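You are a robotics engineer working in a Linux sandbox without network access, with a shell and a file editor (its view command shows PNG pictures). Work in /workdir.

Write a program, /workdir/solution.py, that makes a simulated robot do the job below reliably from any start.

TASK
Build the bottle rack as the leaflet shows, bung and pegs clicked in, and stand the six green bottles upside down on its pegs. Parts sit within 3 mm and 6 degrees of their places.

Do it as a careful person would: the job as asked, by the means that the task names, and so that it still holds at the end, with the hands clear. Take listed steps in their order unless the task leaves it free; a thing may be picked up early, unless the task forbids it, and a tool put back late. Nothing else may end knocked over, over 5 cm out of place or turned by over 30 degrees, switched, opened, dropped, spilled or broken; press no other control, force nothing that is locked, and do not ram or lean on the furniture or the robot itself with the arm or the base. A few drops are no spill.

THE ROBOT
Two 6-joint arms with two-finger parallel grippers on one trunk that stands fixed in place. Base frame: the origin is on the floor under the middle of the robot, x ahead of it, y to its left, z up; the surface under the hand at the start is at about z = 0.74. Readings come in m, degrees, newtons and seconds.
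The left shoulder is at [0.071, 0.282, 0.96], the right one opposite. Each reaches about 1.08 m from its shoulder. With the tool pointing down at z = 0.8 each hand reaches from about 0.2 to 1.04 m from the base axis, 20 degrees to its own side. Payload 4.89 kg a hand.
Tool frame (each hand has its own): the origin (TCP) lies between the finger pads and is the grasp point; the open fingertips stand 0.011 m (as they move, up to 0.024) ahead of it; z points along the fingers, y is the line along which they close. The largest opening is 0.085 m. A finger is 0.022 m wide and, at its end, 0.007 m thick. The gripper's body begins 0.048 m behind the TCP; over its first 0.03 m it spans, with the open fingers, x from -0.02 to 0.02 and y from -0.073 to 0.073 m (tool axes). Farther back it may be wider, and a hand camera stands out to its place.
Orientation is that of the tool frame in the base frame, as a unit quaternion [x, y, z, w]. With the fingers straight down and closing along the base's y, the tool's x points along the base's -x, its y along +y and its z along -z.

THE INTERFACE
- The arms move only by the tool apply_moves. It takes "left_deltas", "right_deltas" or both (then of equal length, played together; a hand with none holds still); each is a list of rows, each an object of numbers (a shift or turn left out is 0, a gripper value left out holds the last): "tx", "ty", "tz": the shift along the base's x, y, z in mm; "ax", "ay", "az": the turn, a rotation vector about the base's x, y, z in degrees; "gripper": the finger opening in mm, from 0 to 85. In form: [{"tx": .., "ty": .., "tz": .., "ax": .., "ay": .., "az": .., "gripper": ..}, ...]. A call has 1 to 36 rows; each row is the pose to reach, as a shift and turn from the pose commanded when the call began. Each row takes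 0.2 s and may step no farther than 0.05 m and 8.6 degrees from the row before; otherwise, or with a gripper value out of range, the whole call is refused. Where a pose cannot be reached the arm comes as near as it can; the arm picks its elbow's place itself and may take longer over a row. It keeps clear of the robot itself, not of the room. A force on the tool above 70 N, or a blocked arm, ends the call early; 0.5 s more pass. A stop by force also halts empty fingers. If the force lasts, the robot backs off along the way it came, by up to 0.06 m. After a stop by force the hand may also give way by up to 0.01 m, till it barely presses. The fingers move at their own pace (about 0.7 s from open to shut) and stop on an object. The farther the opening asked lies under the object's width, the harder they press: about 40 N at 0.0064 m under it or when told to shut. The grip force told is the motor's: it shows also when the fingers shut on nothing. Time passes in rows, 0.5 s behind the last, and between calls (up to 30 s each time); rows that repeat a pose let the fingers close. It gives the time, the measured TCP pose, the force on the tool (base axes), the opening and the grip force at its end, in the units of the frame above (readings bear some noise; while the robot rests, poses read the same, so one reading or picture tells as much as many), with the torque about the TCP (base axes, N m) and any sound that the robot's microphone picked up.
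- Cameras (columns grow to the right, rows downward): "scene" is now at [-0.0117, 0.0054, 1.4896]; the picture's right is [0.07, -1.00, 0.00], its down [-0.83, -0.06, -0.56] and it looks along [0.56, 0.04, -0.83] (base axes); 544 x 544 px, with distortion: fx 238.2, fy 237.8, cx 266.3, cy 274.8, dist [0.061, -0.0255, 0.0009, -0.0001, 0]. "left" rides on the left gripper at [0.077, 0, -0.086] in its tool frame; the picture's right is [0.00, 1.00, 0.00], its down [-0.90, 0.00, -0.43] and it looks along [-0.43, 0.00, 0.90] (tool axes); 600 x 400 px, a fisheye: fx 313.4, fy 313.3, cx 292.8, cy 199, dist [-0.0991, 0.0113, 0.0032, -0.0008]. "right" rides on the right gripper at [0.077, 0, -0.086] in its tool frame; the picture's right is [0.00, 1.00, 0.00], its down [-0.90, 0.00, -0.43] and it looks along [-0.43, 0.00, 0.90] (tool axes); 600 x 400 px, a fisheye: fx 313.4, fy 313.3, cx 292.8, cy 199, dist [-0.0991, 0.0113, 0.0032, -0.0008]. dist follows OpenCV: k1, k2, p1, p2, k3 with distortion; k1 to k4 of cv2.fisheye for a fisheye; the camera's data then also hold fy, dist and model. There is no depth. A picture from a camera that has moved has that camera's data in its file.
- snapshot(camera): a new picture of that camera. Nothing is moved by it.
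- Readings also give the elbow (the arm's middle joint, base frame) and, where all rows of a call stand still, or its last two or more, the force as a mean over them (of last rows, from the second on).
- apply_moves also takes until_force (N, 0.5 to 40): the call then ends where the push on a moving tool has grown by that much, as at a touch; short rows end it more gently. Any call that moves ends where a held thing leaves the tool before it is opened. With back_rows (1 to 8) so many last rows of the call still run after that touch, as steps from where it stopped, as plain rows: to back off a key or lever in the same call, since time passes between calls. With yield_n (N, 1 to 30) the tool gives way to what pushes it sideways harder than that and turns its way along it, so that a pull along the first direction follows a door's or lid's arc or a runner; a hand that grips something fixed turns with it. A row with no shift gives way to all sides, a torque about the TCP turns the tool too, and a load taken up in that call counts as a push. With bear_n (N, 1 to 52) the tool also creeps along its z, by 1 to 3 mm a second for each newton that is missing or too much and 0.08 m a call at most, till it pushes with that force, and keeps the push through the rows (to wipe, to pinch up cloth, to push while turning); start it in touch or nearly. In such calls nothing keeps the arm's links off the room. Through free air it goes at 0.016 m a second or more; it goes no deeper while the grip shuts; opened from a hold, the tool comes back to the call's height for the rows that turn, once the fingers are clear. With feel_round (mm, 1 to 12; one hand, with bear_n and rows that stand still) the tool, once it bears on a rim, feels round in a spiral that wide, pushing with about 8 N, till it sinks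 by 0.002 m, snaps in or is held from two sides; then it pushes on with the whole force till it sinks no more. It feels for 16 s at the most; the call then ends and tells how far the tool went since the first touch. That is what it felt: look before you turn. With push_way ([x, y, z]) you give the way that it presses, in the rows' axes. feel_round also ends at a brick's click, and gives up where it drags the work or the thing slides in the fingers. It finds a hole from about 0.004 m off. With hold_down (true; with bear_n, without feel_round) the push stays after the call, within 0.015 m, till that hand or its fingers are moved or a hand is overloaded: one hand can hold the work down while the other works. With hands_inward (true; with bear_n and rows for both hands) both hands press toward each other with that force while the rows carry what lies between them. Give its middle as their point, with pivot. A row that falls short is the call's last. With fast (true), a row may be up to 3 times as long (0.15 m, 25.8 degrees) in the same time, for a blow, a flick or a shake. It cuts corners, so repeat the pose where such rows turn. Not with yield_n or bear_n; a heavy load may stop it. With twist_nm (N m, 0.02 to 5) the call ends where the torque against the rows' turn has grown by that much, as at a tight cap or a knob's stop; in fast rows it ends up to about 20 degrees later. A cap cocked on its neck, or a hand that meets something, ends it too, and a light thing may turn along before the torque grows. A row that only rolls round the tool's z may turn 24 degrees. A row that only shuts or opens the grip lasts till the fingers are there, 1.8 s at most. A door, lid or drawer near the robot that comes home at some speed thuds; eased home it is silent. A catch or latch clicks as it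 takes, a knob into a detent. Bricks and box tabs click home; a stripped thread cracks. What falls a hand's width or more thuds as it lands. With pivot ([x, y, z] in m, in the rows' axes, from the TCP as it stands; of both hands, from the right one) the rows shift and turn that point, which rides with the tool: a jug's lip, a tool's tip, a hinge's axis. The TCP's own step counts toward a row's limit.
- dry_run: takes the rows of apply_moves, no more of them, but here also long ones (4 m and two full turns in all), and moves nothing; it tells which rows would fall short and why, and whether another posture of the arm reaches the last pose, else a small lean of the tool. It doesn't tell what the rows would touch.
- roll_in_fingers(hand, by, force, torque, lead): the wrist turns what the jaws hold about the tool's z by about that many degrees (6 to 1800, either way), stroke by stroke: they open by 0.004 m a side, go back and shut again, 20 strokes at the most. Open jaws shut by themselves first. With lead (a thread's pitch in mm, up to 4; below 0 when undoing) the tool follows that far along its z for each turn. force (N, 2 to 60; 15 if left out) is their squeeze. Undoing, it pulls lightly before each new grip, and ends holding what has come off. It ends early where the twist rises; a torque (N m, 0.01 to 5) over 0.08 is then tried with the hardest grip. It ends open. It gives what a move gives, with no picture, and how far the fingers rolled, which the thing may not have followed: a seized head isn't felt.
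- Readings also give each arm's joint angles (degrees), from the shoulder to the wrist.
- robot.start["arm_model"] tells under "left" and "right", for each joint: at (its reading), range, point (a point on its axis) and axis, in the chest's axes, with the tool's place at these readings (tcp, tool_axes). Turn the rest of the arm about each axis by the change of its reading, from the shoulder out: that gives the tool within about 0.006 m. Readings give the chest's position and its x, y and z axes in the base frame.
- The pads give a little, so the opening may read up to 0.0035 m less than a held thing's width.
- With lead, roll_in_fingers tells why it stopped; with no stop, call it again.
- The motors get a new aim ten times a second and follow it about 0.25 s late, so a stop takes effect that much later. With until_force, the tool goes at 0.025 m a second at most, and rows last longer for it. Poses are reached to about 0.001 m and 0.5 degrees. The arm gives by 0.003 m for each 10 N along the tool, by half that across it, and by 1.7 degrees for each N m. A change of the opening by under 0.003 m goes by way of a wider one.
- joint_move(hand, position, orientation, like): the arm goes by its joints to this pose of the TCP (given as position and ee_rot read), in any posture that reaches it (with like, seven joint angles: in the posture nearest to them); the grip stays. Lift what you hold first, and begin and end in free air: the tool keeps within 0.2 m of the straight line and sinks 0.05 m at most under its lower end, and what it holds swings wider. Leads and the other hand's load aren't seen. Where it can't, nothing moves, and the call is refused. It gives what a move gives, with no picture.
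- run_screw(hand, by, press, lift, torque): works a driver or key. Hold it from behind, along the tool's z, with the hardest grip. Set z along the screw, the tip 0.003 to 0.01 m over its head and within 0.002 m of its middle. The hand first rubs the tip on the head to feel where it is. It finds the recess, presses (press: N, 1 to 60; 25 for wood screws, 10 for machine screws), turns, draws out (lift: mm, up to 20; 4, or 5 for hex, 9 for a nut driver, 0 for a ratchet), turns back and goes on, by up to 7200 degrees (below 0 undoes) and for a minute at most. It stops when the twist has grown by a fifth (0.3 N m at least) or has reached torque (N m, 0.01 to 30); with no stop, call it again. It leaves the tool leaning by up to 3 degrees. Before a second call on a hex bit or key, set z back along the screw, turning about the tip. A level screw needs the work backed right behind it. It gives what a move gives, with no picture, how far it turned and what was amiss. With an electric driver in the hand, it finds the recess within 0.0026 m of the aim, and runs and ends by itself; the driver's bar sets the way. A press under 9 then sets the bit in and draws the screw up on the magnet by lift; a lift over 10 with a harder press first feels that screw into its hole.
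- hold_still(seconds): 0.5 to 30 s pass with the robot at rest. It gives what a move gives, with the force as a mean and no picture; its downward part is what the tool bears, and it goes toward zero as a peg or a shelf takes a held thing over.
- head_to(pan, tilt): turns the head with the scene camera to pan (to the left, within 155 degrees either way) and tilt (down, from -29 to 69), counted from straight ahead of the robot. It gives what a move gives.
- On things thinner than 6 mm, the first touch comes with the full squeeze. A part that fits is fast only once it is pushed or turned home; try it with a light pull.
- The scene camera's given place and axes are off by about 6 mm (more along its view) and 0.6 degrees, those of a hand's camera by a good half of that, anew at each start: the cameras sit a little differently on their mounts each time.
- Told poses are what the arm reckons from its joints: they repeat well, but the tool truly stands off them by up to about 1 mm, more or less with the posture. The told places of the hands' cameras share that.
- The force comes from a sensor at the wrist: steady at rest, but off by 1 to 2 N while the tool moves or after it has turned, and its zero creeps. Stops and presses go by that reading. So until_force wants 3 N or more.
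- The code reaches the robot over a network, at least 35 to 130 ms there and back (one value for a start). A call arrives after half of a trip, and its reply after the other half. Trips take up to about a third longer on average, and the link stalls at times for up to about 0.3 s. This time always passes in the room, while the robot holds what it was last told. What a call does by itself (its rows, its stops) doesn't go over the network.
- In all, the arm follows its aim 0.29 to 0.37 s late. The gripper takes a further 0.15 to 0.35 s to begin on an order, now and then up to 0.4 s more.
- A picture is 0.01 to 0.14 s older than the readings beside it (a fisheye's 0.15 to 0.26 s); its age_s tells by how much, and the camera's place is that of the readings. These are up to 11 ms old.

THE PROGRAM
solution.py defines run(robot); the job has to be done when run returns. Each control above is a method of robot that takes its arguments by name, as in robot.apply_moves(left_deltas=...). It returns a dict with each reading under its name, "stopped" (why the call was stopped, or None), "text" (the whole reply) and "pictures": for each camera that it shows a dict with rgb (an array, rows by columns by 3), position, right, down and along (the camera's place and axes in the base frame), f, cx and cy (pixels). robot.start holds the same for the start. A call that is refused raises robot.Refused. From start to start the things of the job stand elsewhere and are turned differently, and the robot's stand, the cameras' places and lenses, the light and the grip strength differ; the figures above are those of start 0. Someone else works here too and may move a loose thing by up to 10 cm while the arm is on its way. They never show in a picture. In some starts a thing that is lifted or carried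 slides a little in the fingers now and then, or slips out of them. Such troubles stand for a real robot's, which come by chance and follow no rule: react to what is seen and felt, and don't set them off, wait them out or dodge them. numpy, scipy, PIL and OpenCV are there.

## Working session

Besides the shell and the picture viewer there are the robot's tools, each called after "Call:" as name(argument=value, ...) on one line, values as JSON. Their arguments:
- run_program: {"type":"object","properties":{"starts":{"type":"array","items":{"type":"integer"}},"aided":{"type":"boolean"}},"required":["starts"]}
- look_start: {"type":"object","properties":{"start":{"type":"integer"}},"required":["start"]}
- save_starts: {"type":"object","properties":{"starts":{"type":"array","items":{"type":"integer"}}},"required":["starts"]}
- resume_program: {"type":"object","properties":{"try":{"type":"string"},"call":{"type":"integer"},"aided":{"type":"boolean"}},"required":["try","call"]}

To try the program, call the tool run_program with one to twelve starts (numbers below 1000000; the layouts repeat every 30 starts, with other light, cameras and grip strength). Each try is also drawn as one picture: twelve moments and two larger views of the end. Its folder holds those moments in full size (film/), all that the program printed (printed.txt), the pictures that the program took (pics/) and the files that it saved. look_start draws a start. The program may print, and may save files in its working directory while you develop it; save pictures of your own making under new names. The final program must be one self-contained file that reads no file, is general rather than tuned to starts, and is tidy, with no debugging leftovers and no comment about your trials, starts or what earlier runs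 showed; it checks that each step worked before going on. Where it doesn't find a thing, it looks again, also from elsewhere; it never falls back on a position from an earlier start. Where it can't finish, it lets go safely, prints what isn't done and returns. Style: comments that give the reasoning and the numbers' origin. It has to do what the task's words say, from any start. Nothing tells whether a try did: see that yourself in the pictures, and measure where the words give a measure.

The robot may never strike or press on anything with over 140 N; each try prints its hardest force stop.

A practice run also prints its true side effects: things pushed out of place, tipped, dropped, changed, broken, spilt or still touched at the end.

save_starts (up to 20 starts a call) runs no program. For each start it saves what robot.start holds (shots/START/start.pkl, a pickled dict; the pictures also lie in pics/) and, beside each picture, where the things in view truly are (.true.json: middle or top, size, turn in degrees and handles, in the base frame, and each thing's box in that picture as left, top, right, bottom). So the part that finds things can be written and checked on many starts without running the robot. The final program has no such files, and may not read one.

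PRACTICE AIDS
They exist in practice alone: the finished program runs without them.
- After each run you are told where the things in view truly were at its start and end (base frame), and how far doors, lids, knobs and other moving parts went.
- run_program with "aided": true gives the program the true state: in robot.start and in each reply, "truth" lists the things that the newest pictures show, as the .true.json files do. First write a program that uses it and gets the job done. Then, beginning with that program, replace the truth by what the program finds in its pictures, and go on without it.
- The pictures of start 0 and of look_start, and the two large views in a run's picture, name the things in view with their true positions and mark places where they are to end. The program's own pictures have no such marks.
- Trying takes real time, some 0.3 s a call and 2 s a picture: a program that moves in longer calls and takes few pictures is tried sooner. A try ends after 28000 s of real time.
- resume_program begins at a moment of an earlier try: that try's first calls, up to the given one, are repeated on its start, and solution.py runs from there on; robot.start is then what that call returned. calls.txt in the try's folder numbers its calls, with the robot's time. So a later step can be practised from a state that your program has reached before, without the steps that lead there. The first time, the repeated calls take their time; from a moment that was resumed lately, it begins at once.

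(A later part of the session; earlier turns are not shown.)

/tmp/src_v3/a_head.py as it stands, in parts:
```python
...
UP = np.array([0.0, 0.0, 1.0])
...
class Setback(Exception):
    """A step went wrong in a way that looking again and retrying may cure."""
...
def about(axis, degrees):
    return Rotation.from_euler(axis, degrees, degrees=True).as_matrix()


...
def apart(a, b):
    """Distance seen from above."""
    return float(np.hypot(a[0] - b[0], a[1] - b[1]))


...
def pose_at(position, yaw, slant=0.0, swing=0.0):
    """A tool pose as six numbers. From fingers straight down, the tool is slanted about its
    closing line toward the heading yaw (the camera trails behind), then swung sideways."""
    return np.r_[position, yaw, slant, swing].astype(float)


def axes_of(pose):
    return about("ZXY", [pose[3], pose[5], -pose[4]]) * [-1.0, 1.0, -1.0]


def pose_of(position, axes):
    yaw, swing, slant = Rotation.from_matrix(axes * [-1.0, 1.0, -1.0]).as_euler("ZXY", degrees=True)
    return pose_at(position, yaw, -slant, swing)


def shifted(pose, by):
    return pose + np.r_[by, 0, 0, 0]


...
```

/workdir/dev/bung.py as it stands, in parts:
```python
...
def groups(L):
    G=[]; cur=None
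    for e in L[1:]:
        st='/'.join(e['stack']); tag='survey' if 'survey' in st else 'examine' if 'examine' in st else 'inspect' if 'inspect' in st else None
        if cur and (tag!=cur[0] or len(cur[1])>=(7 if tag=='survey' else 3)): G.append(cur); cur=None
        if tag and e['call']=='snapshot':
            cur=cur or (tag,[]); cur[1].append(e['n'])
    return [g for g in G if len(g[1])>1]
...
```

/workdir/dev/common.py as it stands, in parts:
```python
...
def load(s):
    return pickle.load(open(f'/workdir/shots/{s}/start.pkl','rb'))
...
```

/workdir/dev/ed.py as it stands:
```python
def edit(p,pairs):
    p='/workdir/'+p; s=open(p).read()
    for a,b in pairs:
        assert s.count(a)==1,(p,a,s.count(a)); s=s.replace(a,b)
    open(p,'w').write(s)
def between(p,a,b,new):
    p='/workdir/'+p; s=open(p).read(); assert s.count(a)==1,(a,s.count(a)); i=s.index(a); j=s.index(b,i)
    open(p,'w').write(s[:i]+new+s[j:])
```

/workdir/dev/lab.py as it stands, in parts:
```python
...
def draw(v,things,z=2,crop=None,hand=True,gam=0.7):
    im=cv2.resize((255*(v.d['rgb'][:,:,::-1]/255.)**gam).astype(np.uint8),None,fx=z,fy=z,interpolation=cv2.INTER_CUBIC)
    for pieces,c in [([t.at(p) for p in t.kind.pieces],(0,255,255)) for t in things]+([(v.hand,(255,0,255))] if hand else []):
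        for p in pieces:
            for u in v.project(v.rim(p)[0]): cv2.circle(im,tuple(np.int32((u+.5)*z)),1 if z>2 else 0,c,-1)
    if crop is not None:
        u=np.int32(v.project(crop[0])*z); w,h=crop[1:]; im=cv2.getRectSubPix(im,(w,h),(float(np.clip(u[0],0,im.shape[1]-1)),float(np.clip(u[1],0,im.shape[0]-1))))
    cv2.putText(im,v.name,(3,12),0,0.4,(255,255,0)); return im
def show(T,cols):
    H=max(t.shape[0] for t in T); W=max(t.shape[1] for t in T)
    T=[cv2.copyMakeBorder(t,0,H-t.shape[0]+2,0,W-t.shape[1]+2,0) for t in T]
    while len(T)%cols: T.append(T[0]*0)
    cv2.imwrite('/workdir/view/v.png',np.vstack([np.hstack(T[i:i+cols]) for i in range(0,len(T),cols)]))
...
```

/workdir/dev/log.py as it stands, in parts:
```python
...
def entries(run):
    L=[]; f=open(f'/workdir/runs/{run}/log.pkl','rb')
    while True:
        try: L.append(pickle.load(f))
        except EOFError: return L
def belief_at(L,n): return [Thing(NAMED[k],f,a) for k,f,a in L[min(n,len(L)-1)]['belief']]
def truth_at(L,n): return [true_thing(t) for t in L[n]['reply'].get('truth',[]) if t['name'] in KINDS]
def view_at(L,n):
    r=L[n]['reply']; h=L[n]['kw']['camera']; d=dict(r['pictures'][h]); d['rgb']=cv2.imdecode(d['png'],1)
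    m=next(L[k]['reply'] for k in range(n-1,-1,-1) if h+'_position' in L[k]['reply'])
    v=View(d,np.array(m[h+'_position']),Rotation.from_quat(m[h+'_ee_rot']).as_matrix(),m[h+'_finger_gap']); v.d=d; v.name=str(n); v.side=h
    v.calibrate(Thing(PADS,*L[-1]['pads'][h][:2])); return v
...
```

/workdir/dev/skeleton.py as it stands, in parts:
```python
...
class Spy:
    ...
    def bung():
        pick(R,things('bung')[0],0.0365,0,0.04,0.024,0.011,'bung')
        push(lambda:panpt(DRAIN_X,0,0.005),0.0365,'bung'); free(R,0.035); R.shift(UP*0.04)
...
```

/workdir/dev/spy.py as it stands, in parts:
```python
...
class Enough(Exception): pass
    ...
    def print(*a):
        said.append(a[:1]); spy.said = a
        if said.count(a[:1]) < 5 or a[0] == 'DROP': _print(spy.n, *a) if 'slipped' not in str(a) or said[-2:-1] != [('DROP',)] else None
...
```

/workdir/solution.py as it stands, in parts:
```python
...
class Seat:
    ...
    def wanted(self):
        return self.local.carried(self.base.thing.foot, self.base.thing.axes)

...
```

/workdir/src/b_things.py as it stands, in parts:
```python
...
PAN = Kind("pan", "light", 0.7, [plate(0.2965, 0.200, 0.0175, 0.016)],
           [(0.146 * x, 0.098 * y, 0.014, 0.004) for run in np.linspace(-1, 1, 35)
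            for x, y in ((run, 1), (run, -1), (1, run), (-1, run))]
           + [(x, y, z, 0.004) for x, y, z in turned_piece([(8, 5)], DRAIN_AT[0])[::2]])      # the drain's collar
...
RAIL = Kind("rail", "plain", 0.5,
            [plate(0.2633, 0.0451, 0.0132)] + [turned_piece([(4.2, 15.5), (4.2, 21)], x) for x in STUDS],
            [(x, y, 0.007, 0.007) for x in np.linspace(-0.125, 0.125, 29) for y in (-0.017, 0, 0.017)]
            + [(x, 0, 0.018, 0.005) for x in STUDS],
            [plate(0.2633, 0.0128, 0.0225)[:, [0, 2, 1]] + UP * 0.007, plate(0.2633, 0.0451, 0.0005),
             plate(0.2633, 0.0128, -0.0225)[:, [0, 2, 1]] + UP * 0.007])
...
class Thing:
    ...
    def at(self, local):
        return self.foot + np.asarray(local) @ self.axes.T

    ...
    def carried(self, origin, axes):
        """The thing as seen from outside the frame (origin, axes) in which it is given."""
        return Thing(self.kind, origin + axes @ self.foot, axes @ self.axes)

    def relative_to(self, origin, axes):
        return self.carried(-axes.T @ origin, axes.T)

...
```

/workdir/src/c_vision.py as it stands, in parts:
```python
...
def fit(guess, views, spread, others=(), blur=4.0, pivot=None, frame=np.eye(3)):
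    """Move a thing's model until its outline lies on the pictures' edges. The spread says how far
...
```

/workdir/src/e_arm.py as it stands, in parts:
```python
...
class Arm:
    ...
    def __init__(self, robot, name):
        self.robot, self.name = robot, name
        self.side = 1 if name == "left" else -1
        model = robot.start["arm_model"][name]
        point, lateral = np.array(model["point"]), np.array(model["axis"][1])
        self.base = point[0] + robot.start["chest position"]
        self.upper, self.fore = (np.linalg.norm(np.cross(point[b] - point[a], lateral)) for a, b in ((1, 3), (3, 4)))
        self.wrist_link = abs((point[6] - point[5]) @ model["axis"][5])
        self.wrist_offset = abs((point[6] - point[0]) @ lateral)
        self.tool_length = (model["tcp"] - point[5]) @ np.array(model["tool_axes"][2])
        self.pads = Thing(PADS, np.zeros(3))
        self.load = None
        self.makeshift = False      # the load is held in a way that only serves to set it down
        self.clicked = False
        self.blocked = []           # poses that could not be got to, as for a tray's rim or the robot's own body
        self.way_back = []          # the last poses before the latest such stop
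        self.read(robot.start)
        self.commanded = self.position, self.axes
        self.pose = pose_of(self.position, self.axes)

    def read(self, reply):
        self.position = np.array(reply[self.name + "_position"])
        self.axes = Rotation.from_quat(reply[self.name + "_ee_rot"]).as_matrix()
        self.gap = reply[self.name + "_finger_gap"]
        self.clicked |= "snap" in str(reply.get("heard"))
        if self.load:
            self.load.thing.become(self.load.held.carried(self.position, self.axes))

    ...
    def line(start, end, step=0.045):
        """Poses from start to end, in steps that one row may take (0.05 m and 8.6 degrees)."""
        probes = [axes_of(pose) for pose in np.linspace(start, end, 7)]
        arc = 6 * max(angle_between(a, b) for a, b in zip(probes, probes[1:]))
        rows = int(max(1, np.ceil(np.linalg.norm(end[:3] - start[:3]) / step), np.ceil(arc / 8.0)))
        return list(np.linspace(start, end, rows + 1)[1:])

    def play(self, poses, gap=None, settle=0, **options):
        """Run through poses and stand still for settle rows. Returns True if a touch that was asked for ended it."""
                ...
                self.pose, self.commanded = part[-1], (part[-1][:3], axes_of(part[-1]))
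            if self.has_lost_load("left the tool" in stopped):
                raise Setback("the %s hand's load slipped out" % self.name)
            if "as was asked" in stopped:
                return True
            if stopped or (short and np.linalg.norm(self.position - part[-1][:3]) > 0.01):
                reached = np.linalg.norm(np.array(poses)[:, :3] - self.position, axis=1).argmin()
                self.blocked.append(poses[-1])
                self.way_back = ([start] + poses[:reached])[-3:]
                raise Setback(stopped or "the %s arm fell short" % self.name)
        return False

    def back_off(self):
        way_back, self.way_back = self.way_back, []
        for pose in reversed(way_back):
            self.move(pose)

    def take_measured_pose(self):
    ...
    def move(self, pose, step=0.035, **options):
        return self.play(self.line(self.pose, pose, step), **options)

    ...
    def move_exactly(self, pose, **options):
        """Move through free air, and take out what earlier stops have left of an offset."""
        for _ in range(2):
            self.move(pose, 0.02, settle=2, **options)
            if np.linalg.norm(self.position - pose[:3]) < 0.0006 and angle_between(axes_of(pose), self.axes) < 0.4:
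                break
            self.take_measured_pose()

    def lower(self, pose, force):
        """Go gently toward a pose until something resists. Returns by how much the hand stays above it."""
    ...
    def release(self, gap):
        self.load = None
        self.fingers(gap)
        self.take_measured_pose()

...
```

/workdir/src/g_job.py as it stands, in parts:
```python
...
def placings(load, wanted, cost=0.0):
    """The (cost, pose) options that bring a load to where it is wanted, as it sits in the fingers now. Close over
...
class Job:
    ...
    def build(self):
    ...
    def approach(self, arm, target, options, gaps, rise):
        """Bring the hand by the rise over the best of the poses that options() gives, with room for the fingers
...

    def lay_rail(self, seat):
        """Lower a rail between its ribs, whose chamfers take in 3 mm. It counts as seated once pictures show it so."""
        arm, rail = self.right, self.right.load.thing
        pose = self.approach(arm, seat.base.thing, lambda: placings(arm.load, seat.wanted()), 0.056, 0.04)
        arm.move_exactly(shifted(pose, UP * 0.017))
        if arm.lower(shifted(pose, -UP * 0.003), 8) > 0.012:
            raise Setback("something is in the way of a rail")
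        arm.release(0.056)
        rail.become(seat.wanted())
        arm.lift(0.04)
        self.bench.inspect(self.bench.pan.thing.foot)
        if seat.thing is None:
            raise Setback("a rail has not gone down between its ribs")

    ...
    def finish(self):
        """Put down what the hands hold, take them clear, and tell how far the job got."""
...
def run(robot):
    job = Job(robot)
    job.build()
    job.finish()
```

View /workdir/runs/025_start48/film.png

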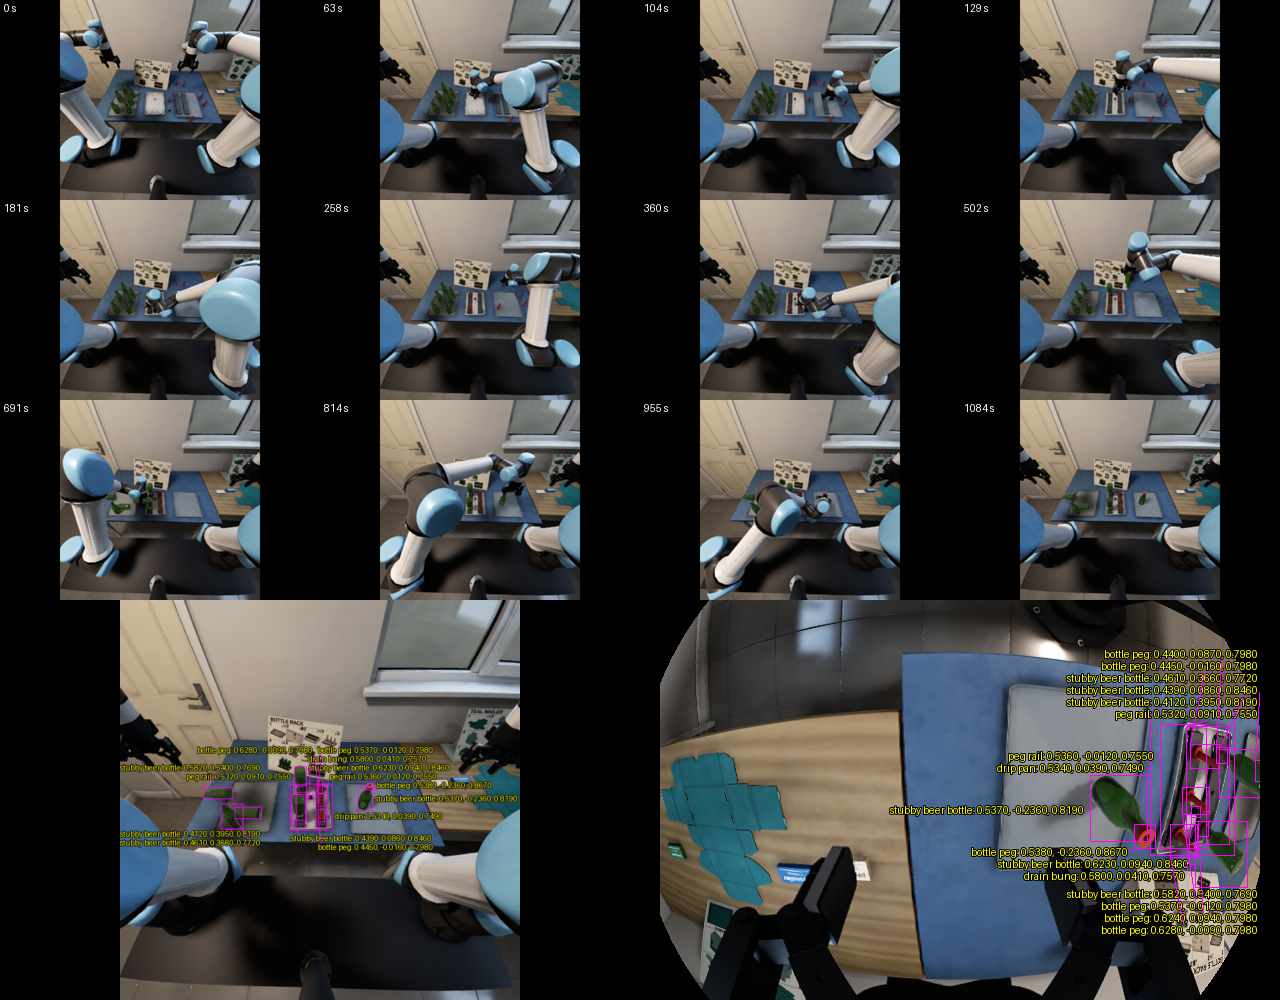

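```bash
cd /workdir && cat > dev/seat.py <<'E'
import sys; A=sys.argv[1:]; sys.argv=['x']
exec(open('/workdir/dev/bung.py').read())
for f in sorted(glob.glob('/workdir/runs/02[45]*/log.pkl')):
    run=f.split('/')[-2]; L=[]; fh=open(f,'rb')
    try:
        for _ in range(110): L.append(pickle.load(fh))
    except EOFError: pass
    s=run
    for tag,ns in groups(L):
        if 'lay_rail' not in L[ns[0]]['stack'] or tag!='inspect': continue
        B=belief_at(L,ns[0]); V=[view_at(L,n) for n in ns]; pan=[b for b in B if b.kind is PAN][0]
        p=fit(pan,V,(3,3,0,0,0,1),[b for b in B if b is not pan]); s+=' | pan %.2f'%p.match
        for r in B:
            if r.kind is RAIL and apart(r.foot,pan.foot)<.06:
                w=r.relative_to(pan.foot,pan.axes).carried(p.foot,p.axes); O=[b for b in B if b is not r]; ends=[(0.13,0,0),(-0.13,0,0)]
                for g in (r,w):
                    x=fit(g,V,(3,3,0,0,0,1),O,2.5); s+=' %.1f(%.2f)'%(cdist(x.at(ends),w.at(ends)).min(1).max()*1e3,x.match)
                s+=','
    print(s,flush=True)
E
python dev/seat.py
```

```text
024_start16 | pan 0.80 2.0(0.63) 2.0(0.63),
024_start17 | pan 0.94 0.7(0.90) 0.7(0.90),
024_start18
024_start20 | pan 0.97 1.2(0.89) 1.1(0.88),
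024_start21
024_start22 | pan 0.91 0.9(0.83) 0.9(0.83),
024_start23 | pan 1.00 0.7(0.93) 0.7(0.93),
024_start24
025_start26 | pan 1.00 0.9(0.91) 0.9(0.91), | pan 1.00 1.0(0.90) 1.0(0.89), 0.6(0.91) 0.6(0.91),
025_start27 | pan 0.99 6.8(0.91) 6.8(0.91), | pan 1.00 1.3(0.94) 1.4(0.93), | pan 0.99 1.0(0.95) 1.0(0.96), 0.9(0.87) 1.0(0.87),
025_start46 | pan 1.00 0.3(0.90) 0.3(0.90), | pan 1.00 0.6(0.94) 0.6(0.94), 0.3(0.92) 0.3(0.92),
025_start47 | pan 0.81 1.2(0.82) 1.2(0.82), | pan 0.82 1.2(0.81) 1.2(0.81), 0.9(0.92) 0.9(0.92),
025_start48 | pan 0.92 0.5(0.88) 0.5(0.88), | pan 0.91 1.1(0.88) 1.1(0.88), 0.6(0.87) 0.6(0.87),
025_start50 | pan 0.99 0.5(0.91) 0.5(0.91), | pan 0.99 0.5(0.90) 0.5(0.90), 0.5(0.90) 0.5(0.89),
025_start51 | pan 0.92 0.5(0.91) 0.5(0.91), | pan 0.92 1.0(0.90) 1.0(0.91), 0.7(0.92) 0.7(0.92),
025_start52 | pan 0.99 0.7(0.89) 0.7(0.89), | pan 0.99 0.8(0.89) 0.8(0.89), 1.1(0.92) 1.1(0.92),
025_start53 | pan 1.00 0.5(0.89) 0.5(0.89), | pan 0.99 1.0(0.95) 1.0(0.95), 0.4(0.92) 0.4(0.92),
025_start54 | pan 0.90 0.5(0.80) 0.5(0.80), | pan 0.87 0.5(0.88) 0.5(0.88), 0.6(0.75) 0.6(0.75),
```

```bash
cd /workdir && python dev/log.py 025_start27 26 70 | cut -c1-140 | grep -v "look_round/look$\|survey/travel\|(same)\|look_round/travel"; cat > /tmp/a.py <<'E'
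import sys; sys.argv=['x']; __name__='x'
exec(open('/workdir/dev/log.py').read())
L=entries('025_start27'); T=[]
for e in L[26:46]:
    if e['call']=='snapshot':
        n=e['n']; print(n,[(t.t['centre'],t.t['yaw'],t.t['tilt']) for t in truth_at(L,n) if t.kind in(RAIL,PAN)],[((t.middle*1e3).round(1),round(t.yaw,1)) for t in belief_at(L,n+1) if t.kind in(RAIL,PAN)])
        T.append(draw(view_at(L,n),[t for t in belief_at(L,n+1) if t.kind in (RAIL,PAN)],1,hand=False))
L=entries('024_start16')
show(T[:3]+[draw(view_at(L,69),[t for t in belief_at(L,72) if t.kind in (RAIL,PAN)],1,hand=False)],2)
E
python /tmp/a.py
```

```text
26 click_in/let_go_in/lift r 766 -63 824 14 0 0 g36 F[-1  1 -1]
27 fetch/take/approach/travel r 734 -249 822 -0 -0 0 g54 F[-2  1 -1]
28 fetch/take/approach/look
29 fetch/take/lower r 735 -248 771 -0 -0 0 g54 F[0 0 0]
30 fetch/take/grip/fingers r 735 -248 772 -0 -0 0 g46 F[0 0 2]
31 fetch/take/lift r 736 -249 822 -0 -0 0 g46 F[ 0  0 -1]
32 lay_rail/approach/travel r 805 -6 812 104 -0 -0 g46 F[ 2 -2  1]
33 lay_rail/approach/look
34 lay_rail/move_exactly r 805 -2 791 104 -0 0 g46 F[ 3 -2  0]
35 lay_rail/move_exactly r 804 -2 789 104 -0 0 g46 F[ 2 -2  0]
36 lay_rail/lower r 805 -1 776 104 1 -0 g46 F[0 0 0] STOP stopped in row 5 (right hand): the force
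37 lay_rail/lower r 805 -1 776 104 1 0 g46 F[0 0 1] STOP stopped in row 3 (right hand): the force
38 lay_rail/release/fingers r 805 -1 776 104 0 -0 g56 F[0 0 0]
39 lay_rail/lift r 805 -1 816 104 -0 0 g56 F[ 0  0 -1]
        rail true [0.805, -0.001, 0.76] yaw 104 tilt 2 | err [-1 -3 -6] dyaw -0.1 tilt 0
        rail true [0.805, -0.001, 0.76] yaw 104 tilt 2 | err [ 3  0 -6] dyaw -1.3 tilt 0
  >> Setback: a rail has not gone down between its ribs.
46  r 754 -94 979 90 0 0 g85 F[0 0 0]
        rail true [0.805, -0.001, 0.76] yaw 104 tilt 2 | err [ 2  0 -6] dyaw -1.0 tilt 0
53 fetch/take/approach/travel r 807 -1 822 103 -0 -0 g54 F[0 0 0]
54 fetch/take/approach/look
        rail true [0.805, -0.001, 0.76] yaw 104 tilt 2 | err [-1  0 -6] dyaw -0.5 tilt 0
55 fetch/take/lower r 803 -1 772 104 -0 0 g54 F[0 0 0]
56 fetch/take/grip/fingers r 803 -1 772 104 -0 0 g46 F[0 0 0]
57 fetch/take/lift r 803 -1 822 104 0 0 g46 F[ 0  0 -1]
58 lay_rail/approach/travel r 806 -6 812 104 0 0 g46 F[ 0  1 -1]
59 lay_rail/approach/look
60 lay_rail/move_exactly r 805 -5 787 104 -0 0 g46 F[ 0  0 -1]
61 lay_rail/move_exactly r 805 -6 787 104 -0 0 g46 F[ 0  0 -1]
62 lay_rail/lower r 805 -6 768 103 -0 -0 g46 F[0 2 2]
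63 lay_rail/release/fingers r 805 -6 766 104 -0 -0 g56 F[0 0 0]
64 lay_rail/lift r 805 -6 806 104 0 0 g56 F[0 0 0]
28 [([0.755, -0.018, 0.749], -76.0, 0), ([0.735, -0.248, 0.755], 0.0, 0), ([0.735, -0.324, 0.755], 0.0, 0)] [(array([754.6, -18.2, 748.7]), -76.1), (array([ 735.2, -248.4,  754. ]), 0.1), (array([ 734. , -324.5,  754. ]), -0.2)]
33 [([0.755, -0.018, 0.749], -76.0, 0), ([0.805, -0.006, 0.796], 104.0, 0), ([0.735, -0.324, 0.755], 0.0, 0)] [(array([753.6, -16. , 748.7]), -76.1), (array([804.4,  -7.1, 793.1]), 103.7), (array([ 734. , -324.5,  754. ]), -0.2)]
41 [([0.755, -0.018, 0.749], -76.0, 0), ([0.805, -0.001, 0.76], 104.0, 2), ([0.735, -0.324, 0.755], 0.0, 0)] [(array([753.6, -16. , 748.7]), -76.1), (array([804.1,  -3.6, 754.5]), -76.1), (array([ 734. , -324.5,  754. ]), -0.2)]
43 [([0.755, -0.018, 0.749], -76.0, 0), ([0.805, -0.001, 0.76], 104.0, 2), ([0.735, -0.324, 0.755], 0.0, 0)] [(array([753.6, -16. , 748.7]), -76.1), (array([804.1,  -3.6, 754.5]), -76.1), (array([ 734. , -324.5,  754. ]), -0.2)]
45 [([0.755, -0.018, 0.749], -76.0, 0), ([0.805, -0.001, 0.76], 104.0, 2), ([0.735, -0.324, 0.755], 0.0, 0)] [(array([755.4, -18.8, 748.7]), -76.1), (array([807.5,  -1.4, 754.5]), -77.3), (array([ 734. , -324.5,  754. ]), -0.2)]
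```

View /workdir/view/v.png

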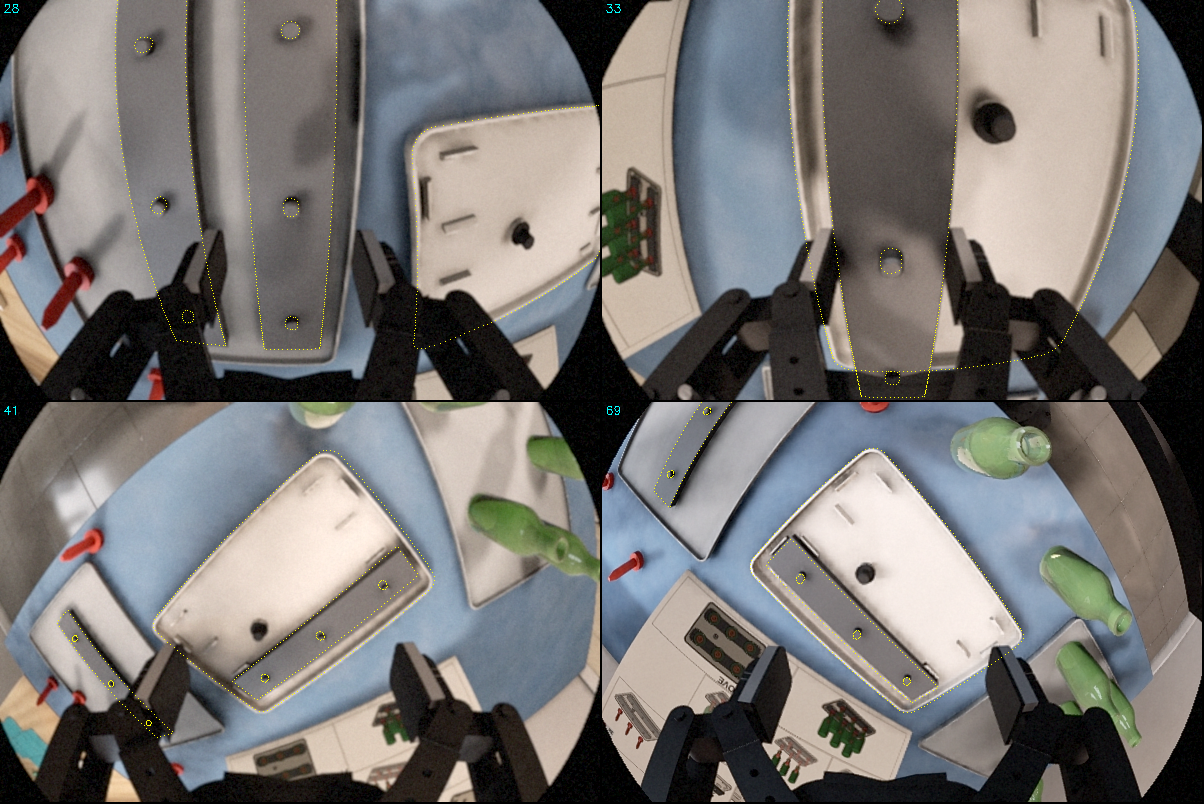

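```bash
cd /workdir && cat > dev/lay.py <<'E'
import sys; A=sys.argv[1:]; sys.argv=['x']
exec(open('/workdir/dev/bung.py').read())
E=[]
for f in sorted(glob.glob('/workdir/runs/0*/log.pkl')):
    run=f.split('/')[-2]; L=[]; fh=open(f,'rb')
    if run[:3] in('017','023'): continue
    try:
        for _ in range(110): L.append(pickle.load(fh))
    except EOFError: pass
    k=0
    for e in L[:-2]:
        n=e['n']
        if e['call']=='snapshot' and 'lay_rail' in e['stack'] and 'approach' in e['stack']:
            T=truth_at(L,n); v=view_at(L,n); Y=about('z',pose_of(*v.tool)[3]); r=[]
            tp=[t for t in T if t.kind is PAN][0]; tr=min((t for t in T if t.kind is RAIL),key=lambda t:-t.t['centre'][2])
            for m in(15,n,n+1): r+=list((Y.T@([b for b in belief_at(L,m) if b.kind is PAN][0].middle-tp.t['centre']))[:2]*1e3)
            for m in(n,n+1): r+=list((Y.T@(belief_at(L,m)[e['loads']['right']].middle-tr.t['centre']))[:2]*1e3)
            E.append([k>0]+r); k+=1
            if np.abs(np.array(r[4:6])-r[8:10]).max()>1.8: print(run,n,np.round(r,1))
E=np.array(E)
for k in(0,1):
    X=E[E[:,0]==k][:,1:]; print('pan survey, before, after; rail before, after',len(X)); print(X.mean(0).round(1)); print(X.std(0).round(1))
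    for nm,D in(('after-after',X[:,4:6]-X[:,8:10]),('after-before',X[:,4:6]-X[:,6:8]),('before-before',X[:,2:4]-X[:,6:8]),('before-after',X[:,2:4]-X[:,8:10]),('survey-before',X[:,:2]-X[:,6:8]),('avg',(X[:,2:4]+X[:,4:6]-X[:,6:8]-X[:,8:10])/2)): print('  ',nm,np.sqrt((D**2).mean(0)).round(1),np.abs(D).max(0).round(1))
E
python dev/lay.py
```

```text
016_start10 97 [11.4 -2.3 -0.6  0.2 -4.5 -1.8 -1.6  0.4 -1.3  2.2]
016_start13 33 [-0.6  2.4 -0.7  0.4 -2.2 -0.4 -0.1 -0.5 -0.2 -0.6]
016_start25 58 [-1.   0.9 -0.5  0.6 -0.  -2.6  1.9 -0.   2.7 -2.2]
016_start3 52 [ 0.4  3.  -0.1  0.5 -0.3 -1.3 -1.3  0.  -2.4 -1.3]
018_start15 61 [-1.1 -2.2  0.7 -1.8 -0.4 -0.   0.5  0.5  1.8  0.9]
018_start8 47 [-3.  -1.7 -1.6 -2.2 -2.3  0.1 -2.4 -0.2 -0.3 -0.1]
024_start22 79 [-0.1  1.9  0.8  0.2  2.5 -1.7 -1.   0.3  0.  -1.5]
025_start26 78 [ 0.7 -0.7  0.9 -0.8  1.7 -1.8 -0.6  0.  -0.7 -1.3]
025_start27 33 [-0.9  0.5 -0.1  0.5  2.3  0.9  0.1 -0.4 -1.   0.8]
025_start50 50 [ 0.4  1.8  1.   1.4  2.5  0.1  0.3  0.2  0.4 -0.4]
025_start51 33 [-0.9  3.6 -0.9  1.9 -3.7  2.5  0.3 -0.3 -0.2  1.6]
025_start51 52 [-0.8  3.6 -1.4  2.7 -2.4  2.6 -0.3 -0.3 -0.6  1.5]
025_start52 51 [-0.3  1.7  0.4 -0.   1.2 -0.5  1.7 -0.6 -1.1 -0.6]
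025_start53 50 [ 1.5  0.5  1.2 -0.1  1.  -0.9 -0.7  0.1 -1.7 -0.7]
pan survey, before, after; rail before, after 28
[-0.3  0.9 -0.3  0.2 -0.4 -0.8  0.1 -0.1 -0.4 -0.5]
[2.5 1.6 0.7 0.9 1.7 1.2 1.2 0.5 1.  1.3]
   after-after [1.5 0.9] [3.5 4. ]
   after-before [1.6 1.3] [4.  2.8]
   before-before [1.2 0.9] [3.3 2.2]
   before-after [1.1 1.5] [3.4 2.9]
   survey-before [3.  1.9] [13.   3.9]
   avg [1.  0.7] [2.3 2.1]
pan survey, before, after; rail before, after 25
[-0.3  1.  -0.2  0.   0.1 -0.2 -0.2  0.1 -0.3 -0.2]
[1.2 1.4 1.3 1.3 1.5 1.5 1.1 0.4 1.4 1.2]
   after-after [1.6 0.6] [2.7 1.2]
   after-before [1.8 1.5] [3.5 3. ]
   before-before [1.6 1.3] [3.2 3.3]
   before-after [1.7 1.7] [3.5 4.1]
   survey-before [2.  1.8] [3.7 3.9]
   avg [1.5 0.9] [2.6 2. ]
```

```bash
cd /workdir && cp -r src /tmp/src_v4 && cat > /tmp/e.py <<'E'
exec(open('/workdir/dev/ed.py').read())
edit('src/a_head.py',[
("""    yaw, swing, slant = Rotation.from_matrix(axes * [-1.0, 1.0, -1.0]).as_euler("ZXY", degrees=True)
    return pose_at(position, yaw, -slant, swing)
""","""    yaw, slant = np.arctan2(-axes[0, 1], axes[1, 1]), np.arctan2(-axes[2, 0], -axes[2, 2])
    return pose_at(position, *np.degrees([yaw, slant, np.arcsin(np.clip(axes[2, 1], -1, 1))]))
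""")])
edit('src/e_arm.py',[
("self.way_back = []          # the last poses before the latest such stop","self.way_back = []          # from the latest such stop to where that move began"),
("self.way_back = ([start] + poses[:reached])[-3:]","self.way_back = poses[:reached][::-1] + [start]"),
("""        for pose in reversed(way_back):
            self.move(pose)
""","""        if way_back:
            self.play(self.line(self.pose, way_back[0]) + way_back[1:])
"""),
])
between('src/g_job.py',"    def lay_rail(","        arm.release(0.056)",'''    def lay_rail(self, seat):
        """Lower a rail between its ribs, whose chamfers take in 3 mm. It hides the pan's ends from the camera, so
        if it stays high it is tried to either side along its length. It counts as seated once pictures show it so."""
        arm, rail = self.right, self.right.load.thing
        pose = self.approach(arm, seat.base.thing, lambda: placings(arm.load, seat.wanted()), 0.056, 0.04)
        for nudge in (0, -0.003, 0.003, 0):
            nudged = shifted(pose, about("z", pose[3]) @ (nudge, 0, 0))
            arm.move_exactly(shifted(nudged, UP * 0.017))
            if arm.lower(shifted(nudged, -UP * 0.003), 8) < 0.007:
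                break
        if arm.position[2] - pose[2] > 0.011:      # higher than on top of the ribs
            raise Setback("something is in the way of a rail")
''')
edit('src/g_job.py',[("""    job.build()
    job.finish()
""","""    try:
        job.build()
    finally:
        job.finish()
""")])
E
python /tmp/e.py; sh dev/build.sh; awk 'length>120{print FILENAME": "FNR": "length}' src/*.py; python - <<'E'
from solution import *
r=np.random.default_rng(0)
print(max(np.abs(pose_of(p[:3],axes_of(p))-p).max() for p in np.c_[r.normal(size=(200,3)),r.uniform(-179,179,(200,2)),r.uniform(-89,89,200)]))
E
cat dev/spy.py; python -m pyflakes solution.py; python -m pycodestyle --max-line-length=120 solution.py | head
```

```text
built
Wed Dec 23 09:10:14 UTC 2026
src/e_arm.py: 220: 121
2.2737367544323206e-13


# ---- dev only ----
import pickle, sys
class Spy:
    def __init__(s, robot):
        s.r = robot; s.start = robot.start; s.Refused = robot.Refused; s.n = 0; s.job = None; s.said = None
        s.f = open('log.pkl', 'wb'); s.dump('start', {}, robot.start); s.hook = None
    def dump(s, k, kw, r):
        r = dict(r); P = {}
        for c, p in r.get('pictures', {}).items():
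            p = dict(p); p['png'] = cv2.imencode('.png', p.pop('rgb'))[1]; P[c] = p
        r['pictures'] = P if k in ('snapshot', 'start') else {}
        f = sys._getframe(2); stack = []
        while f and f.f_code.co_name != 'run': stack.append(f.f_code.co_name); f = f.f_back
        b = [(t.kind.name, t.foot, t.axes) for t in s.job.bench.things] if s.job else []
        pads = {a.name: (a.pads.foot, a.pads.axes, a.pads.match) for a in s.job.arms} if s.job else {}
        loads = {a.name: s.job.bench.things.index(a.load.thing) for a in s.job.arms if a.load and a.load.thing in s.job.bench.things} if s.job else {}
        pickle.dump(dict(n=s.n, call=k, kw=kw, reply=r, stack=stack[::-1], belief=b, pads=pads, loads=loads, said=s.said), s.f); s.f.flush(); s.said = None
        return stack
    def __getattr__(s, k):
        def f(**kw):
            r = (s.hook and s.hook(s, k, kw)) or getattr(s.r, k)(**kw); s.n += 1
            s.dump(k, kw, r)
            return r
        return f
_print = print
class Enough(Exception): pass
def run(robot):
    global print
    spy = Spy(robot)
    said = []
    def print(*a):
        said.append(a[:1]); spy.said = a
        if said.count(a[:1]) < 5 or a[0] == 'DROP': _print(spy.n, *a) if 'slipped' not in str(a) or said[-2:-1] != [('DROP',)] else None
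    spy.hook = globals().get('HOOK')
    spy.job = job = Job(spy)
    try:
        job.build()
        job.finish()
    except Enough: print('cut short')
python3.13: No module named pyflakes
python3.13: No module named pycodestyle
```

```bash
cd /workdir && wc -l src/*.py && cat dev/build.sh
```

```text
  105 src/a_head.py
  160 src/b_things.py
  399 src/c_vision.py
  252 src/e_arm.py
  245 src/f_bench.py
  379 src/g_job.py
 1540 total
# build.sh [spy [drops-dict]]
cd /workdir; cat src/*.py > solution.py
[ -n "$1" ] && cat dev/spy.py >> solution.py
[ -n "$2" ] && python -c "import sys; print(open('dev/drops.py').read().replace('%s', sys.argv[1], 1))" "$2" >> solution.py
python -c "import solution" && echo built; date
```

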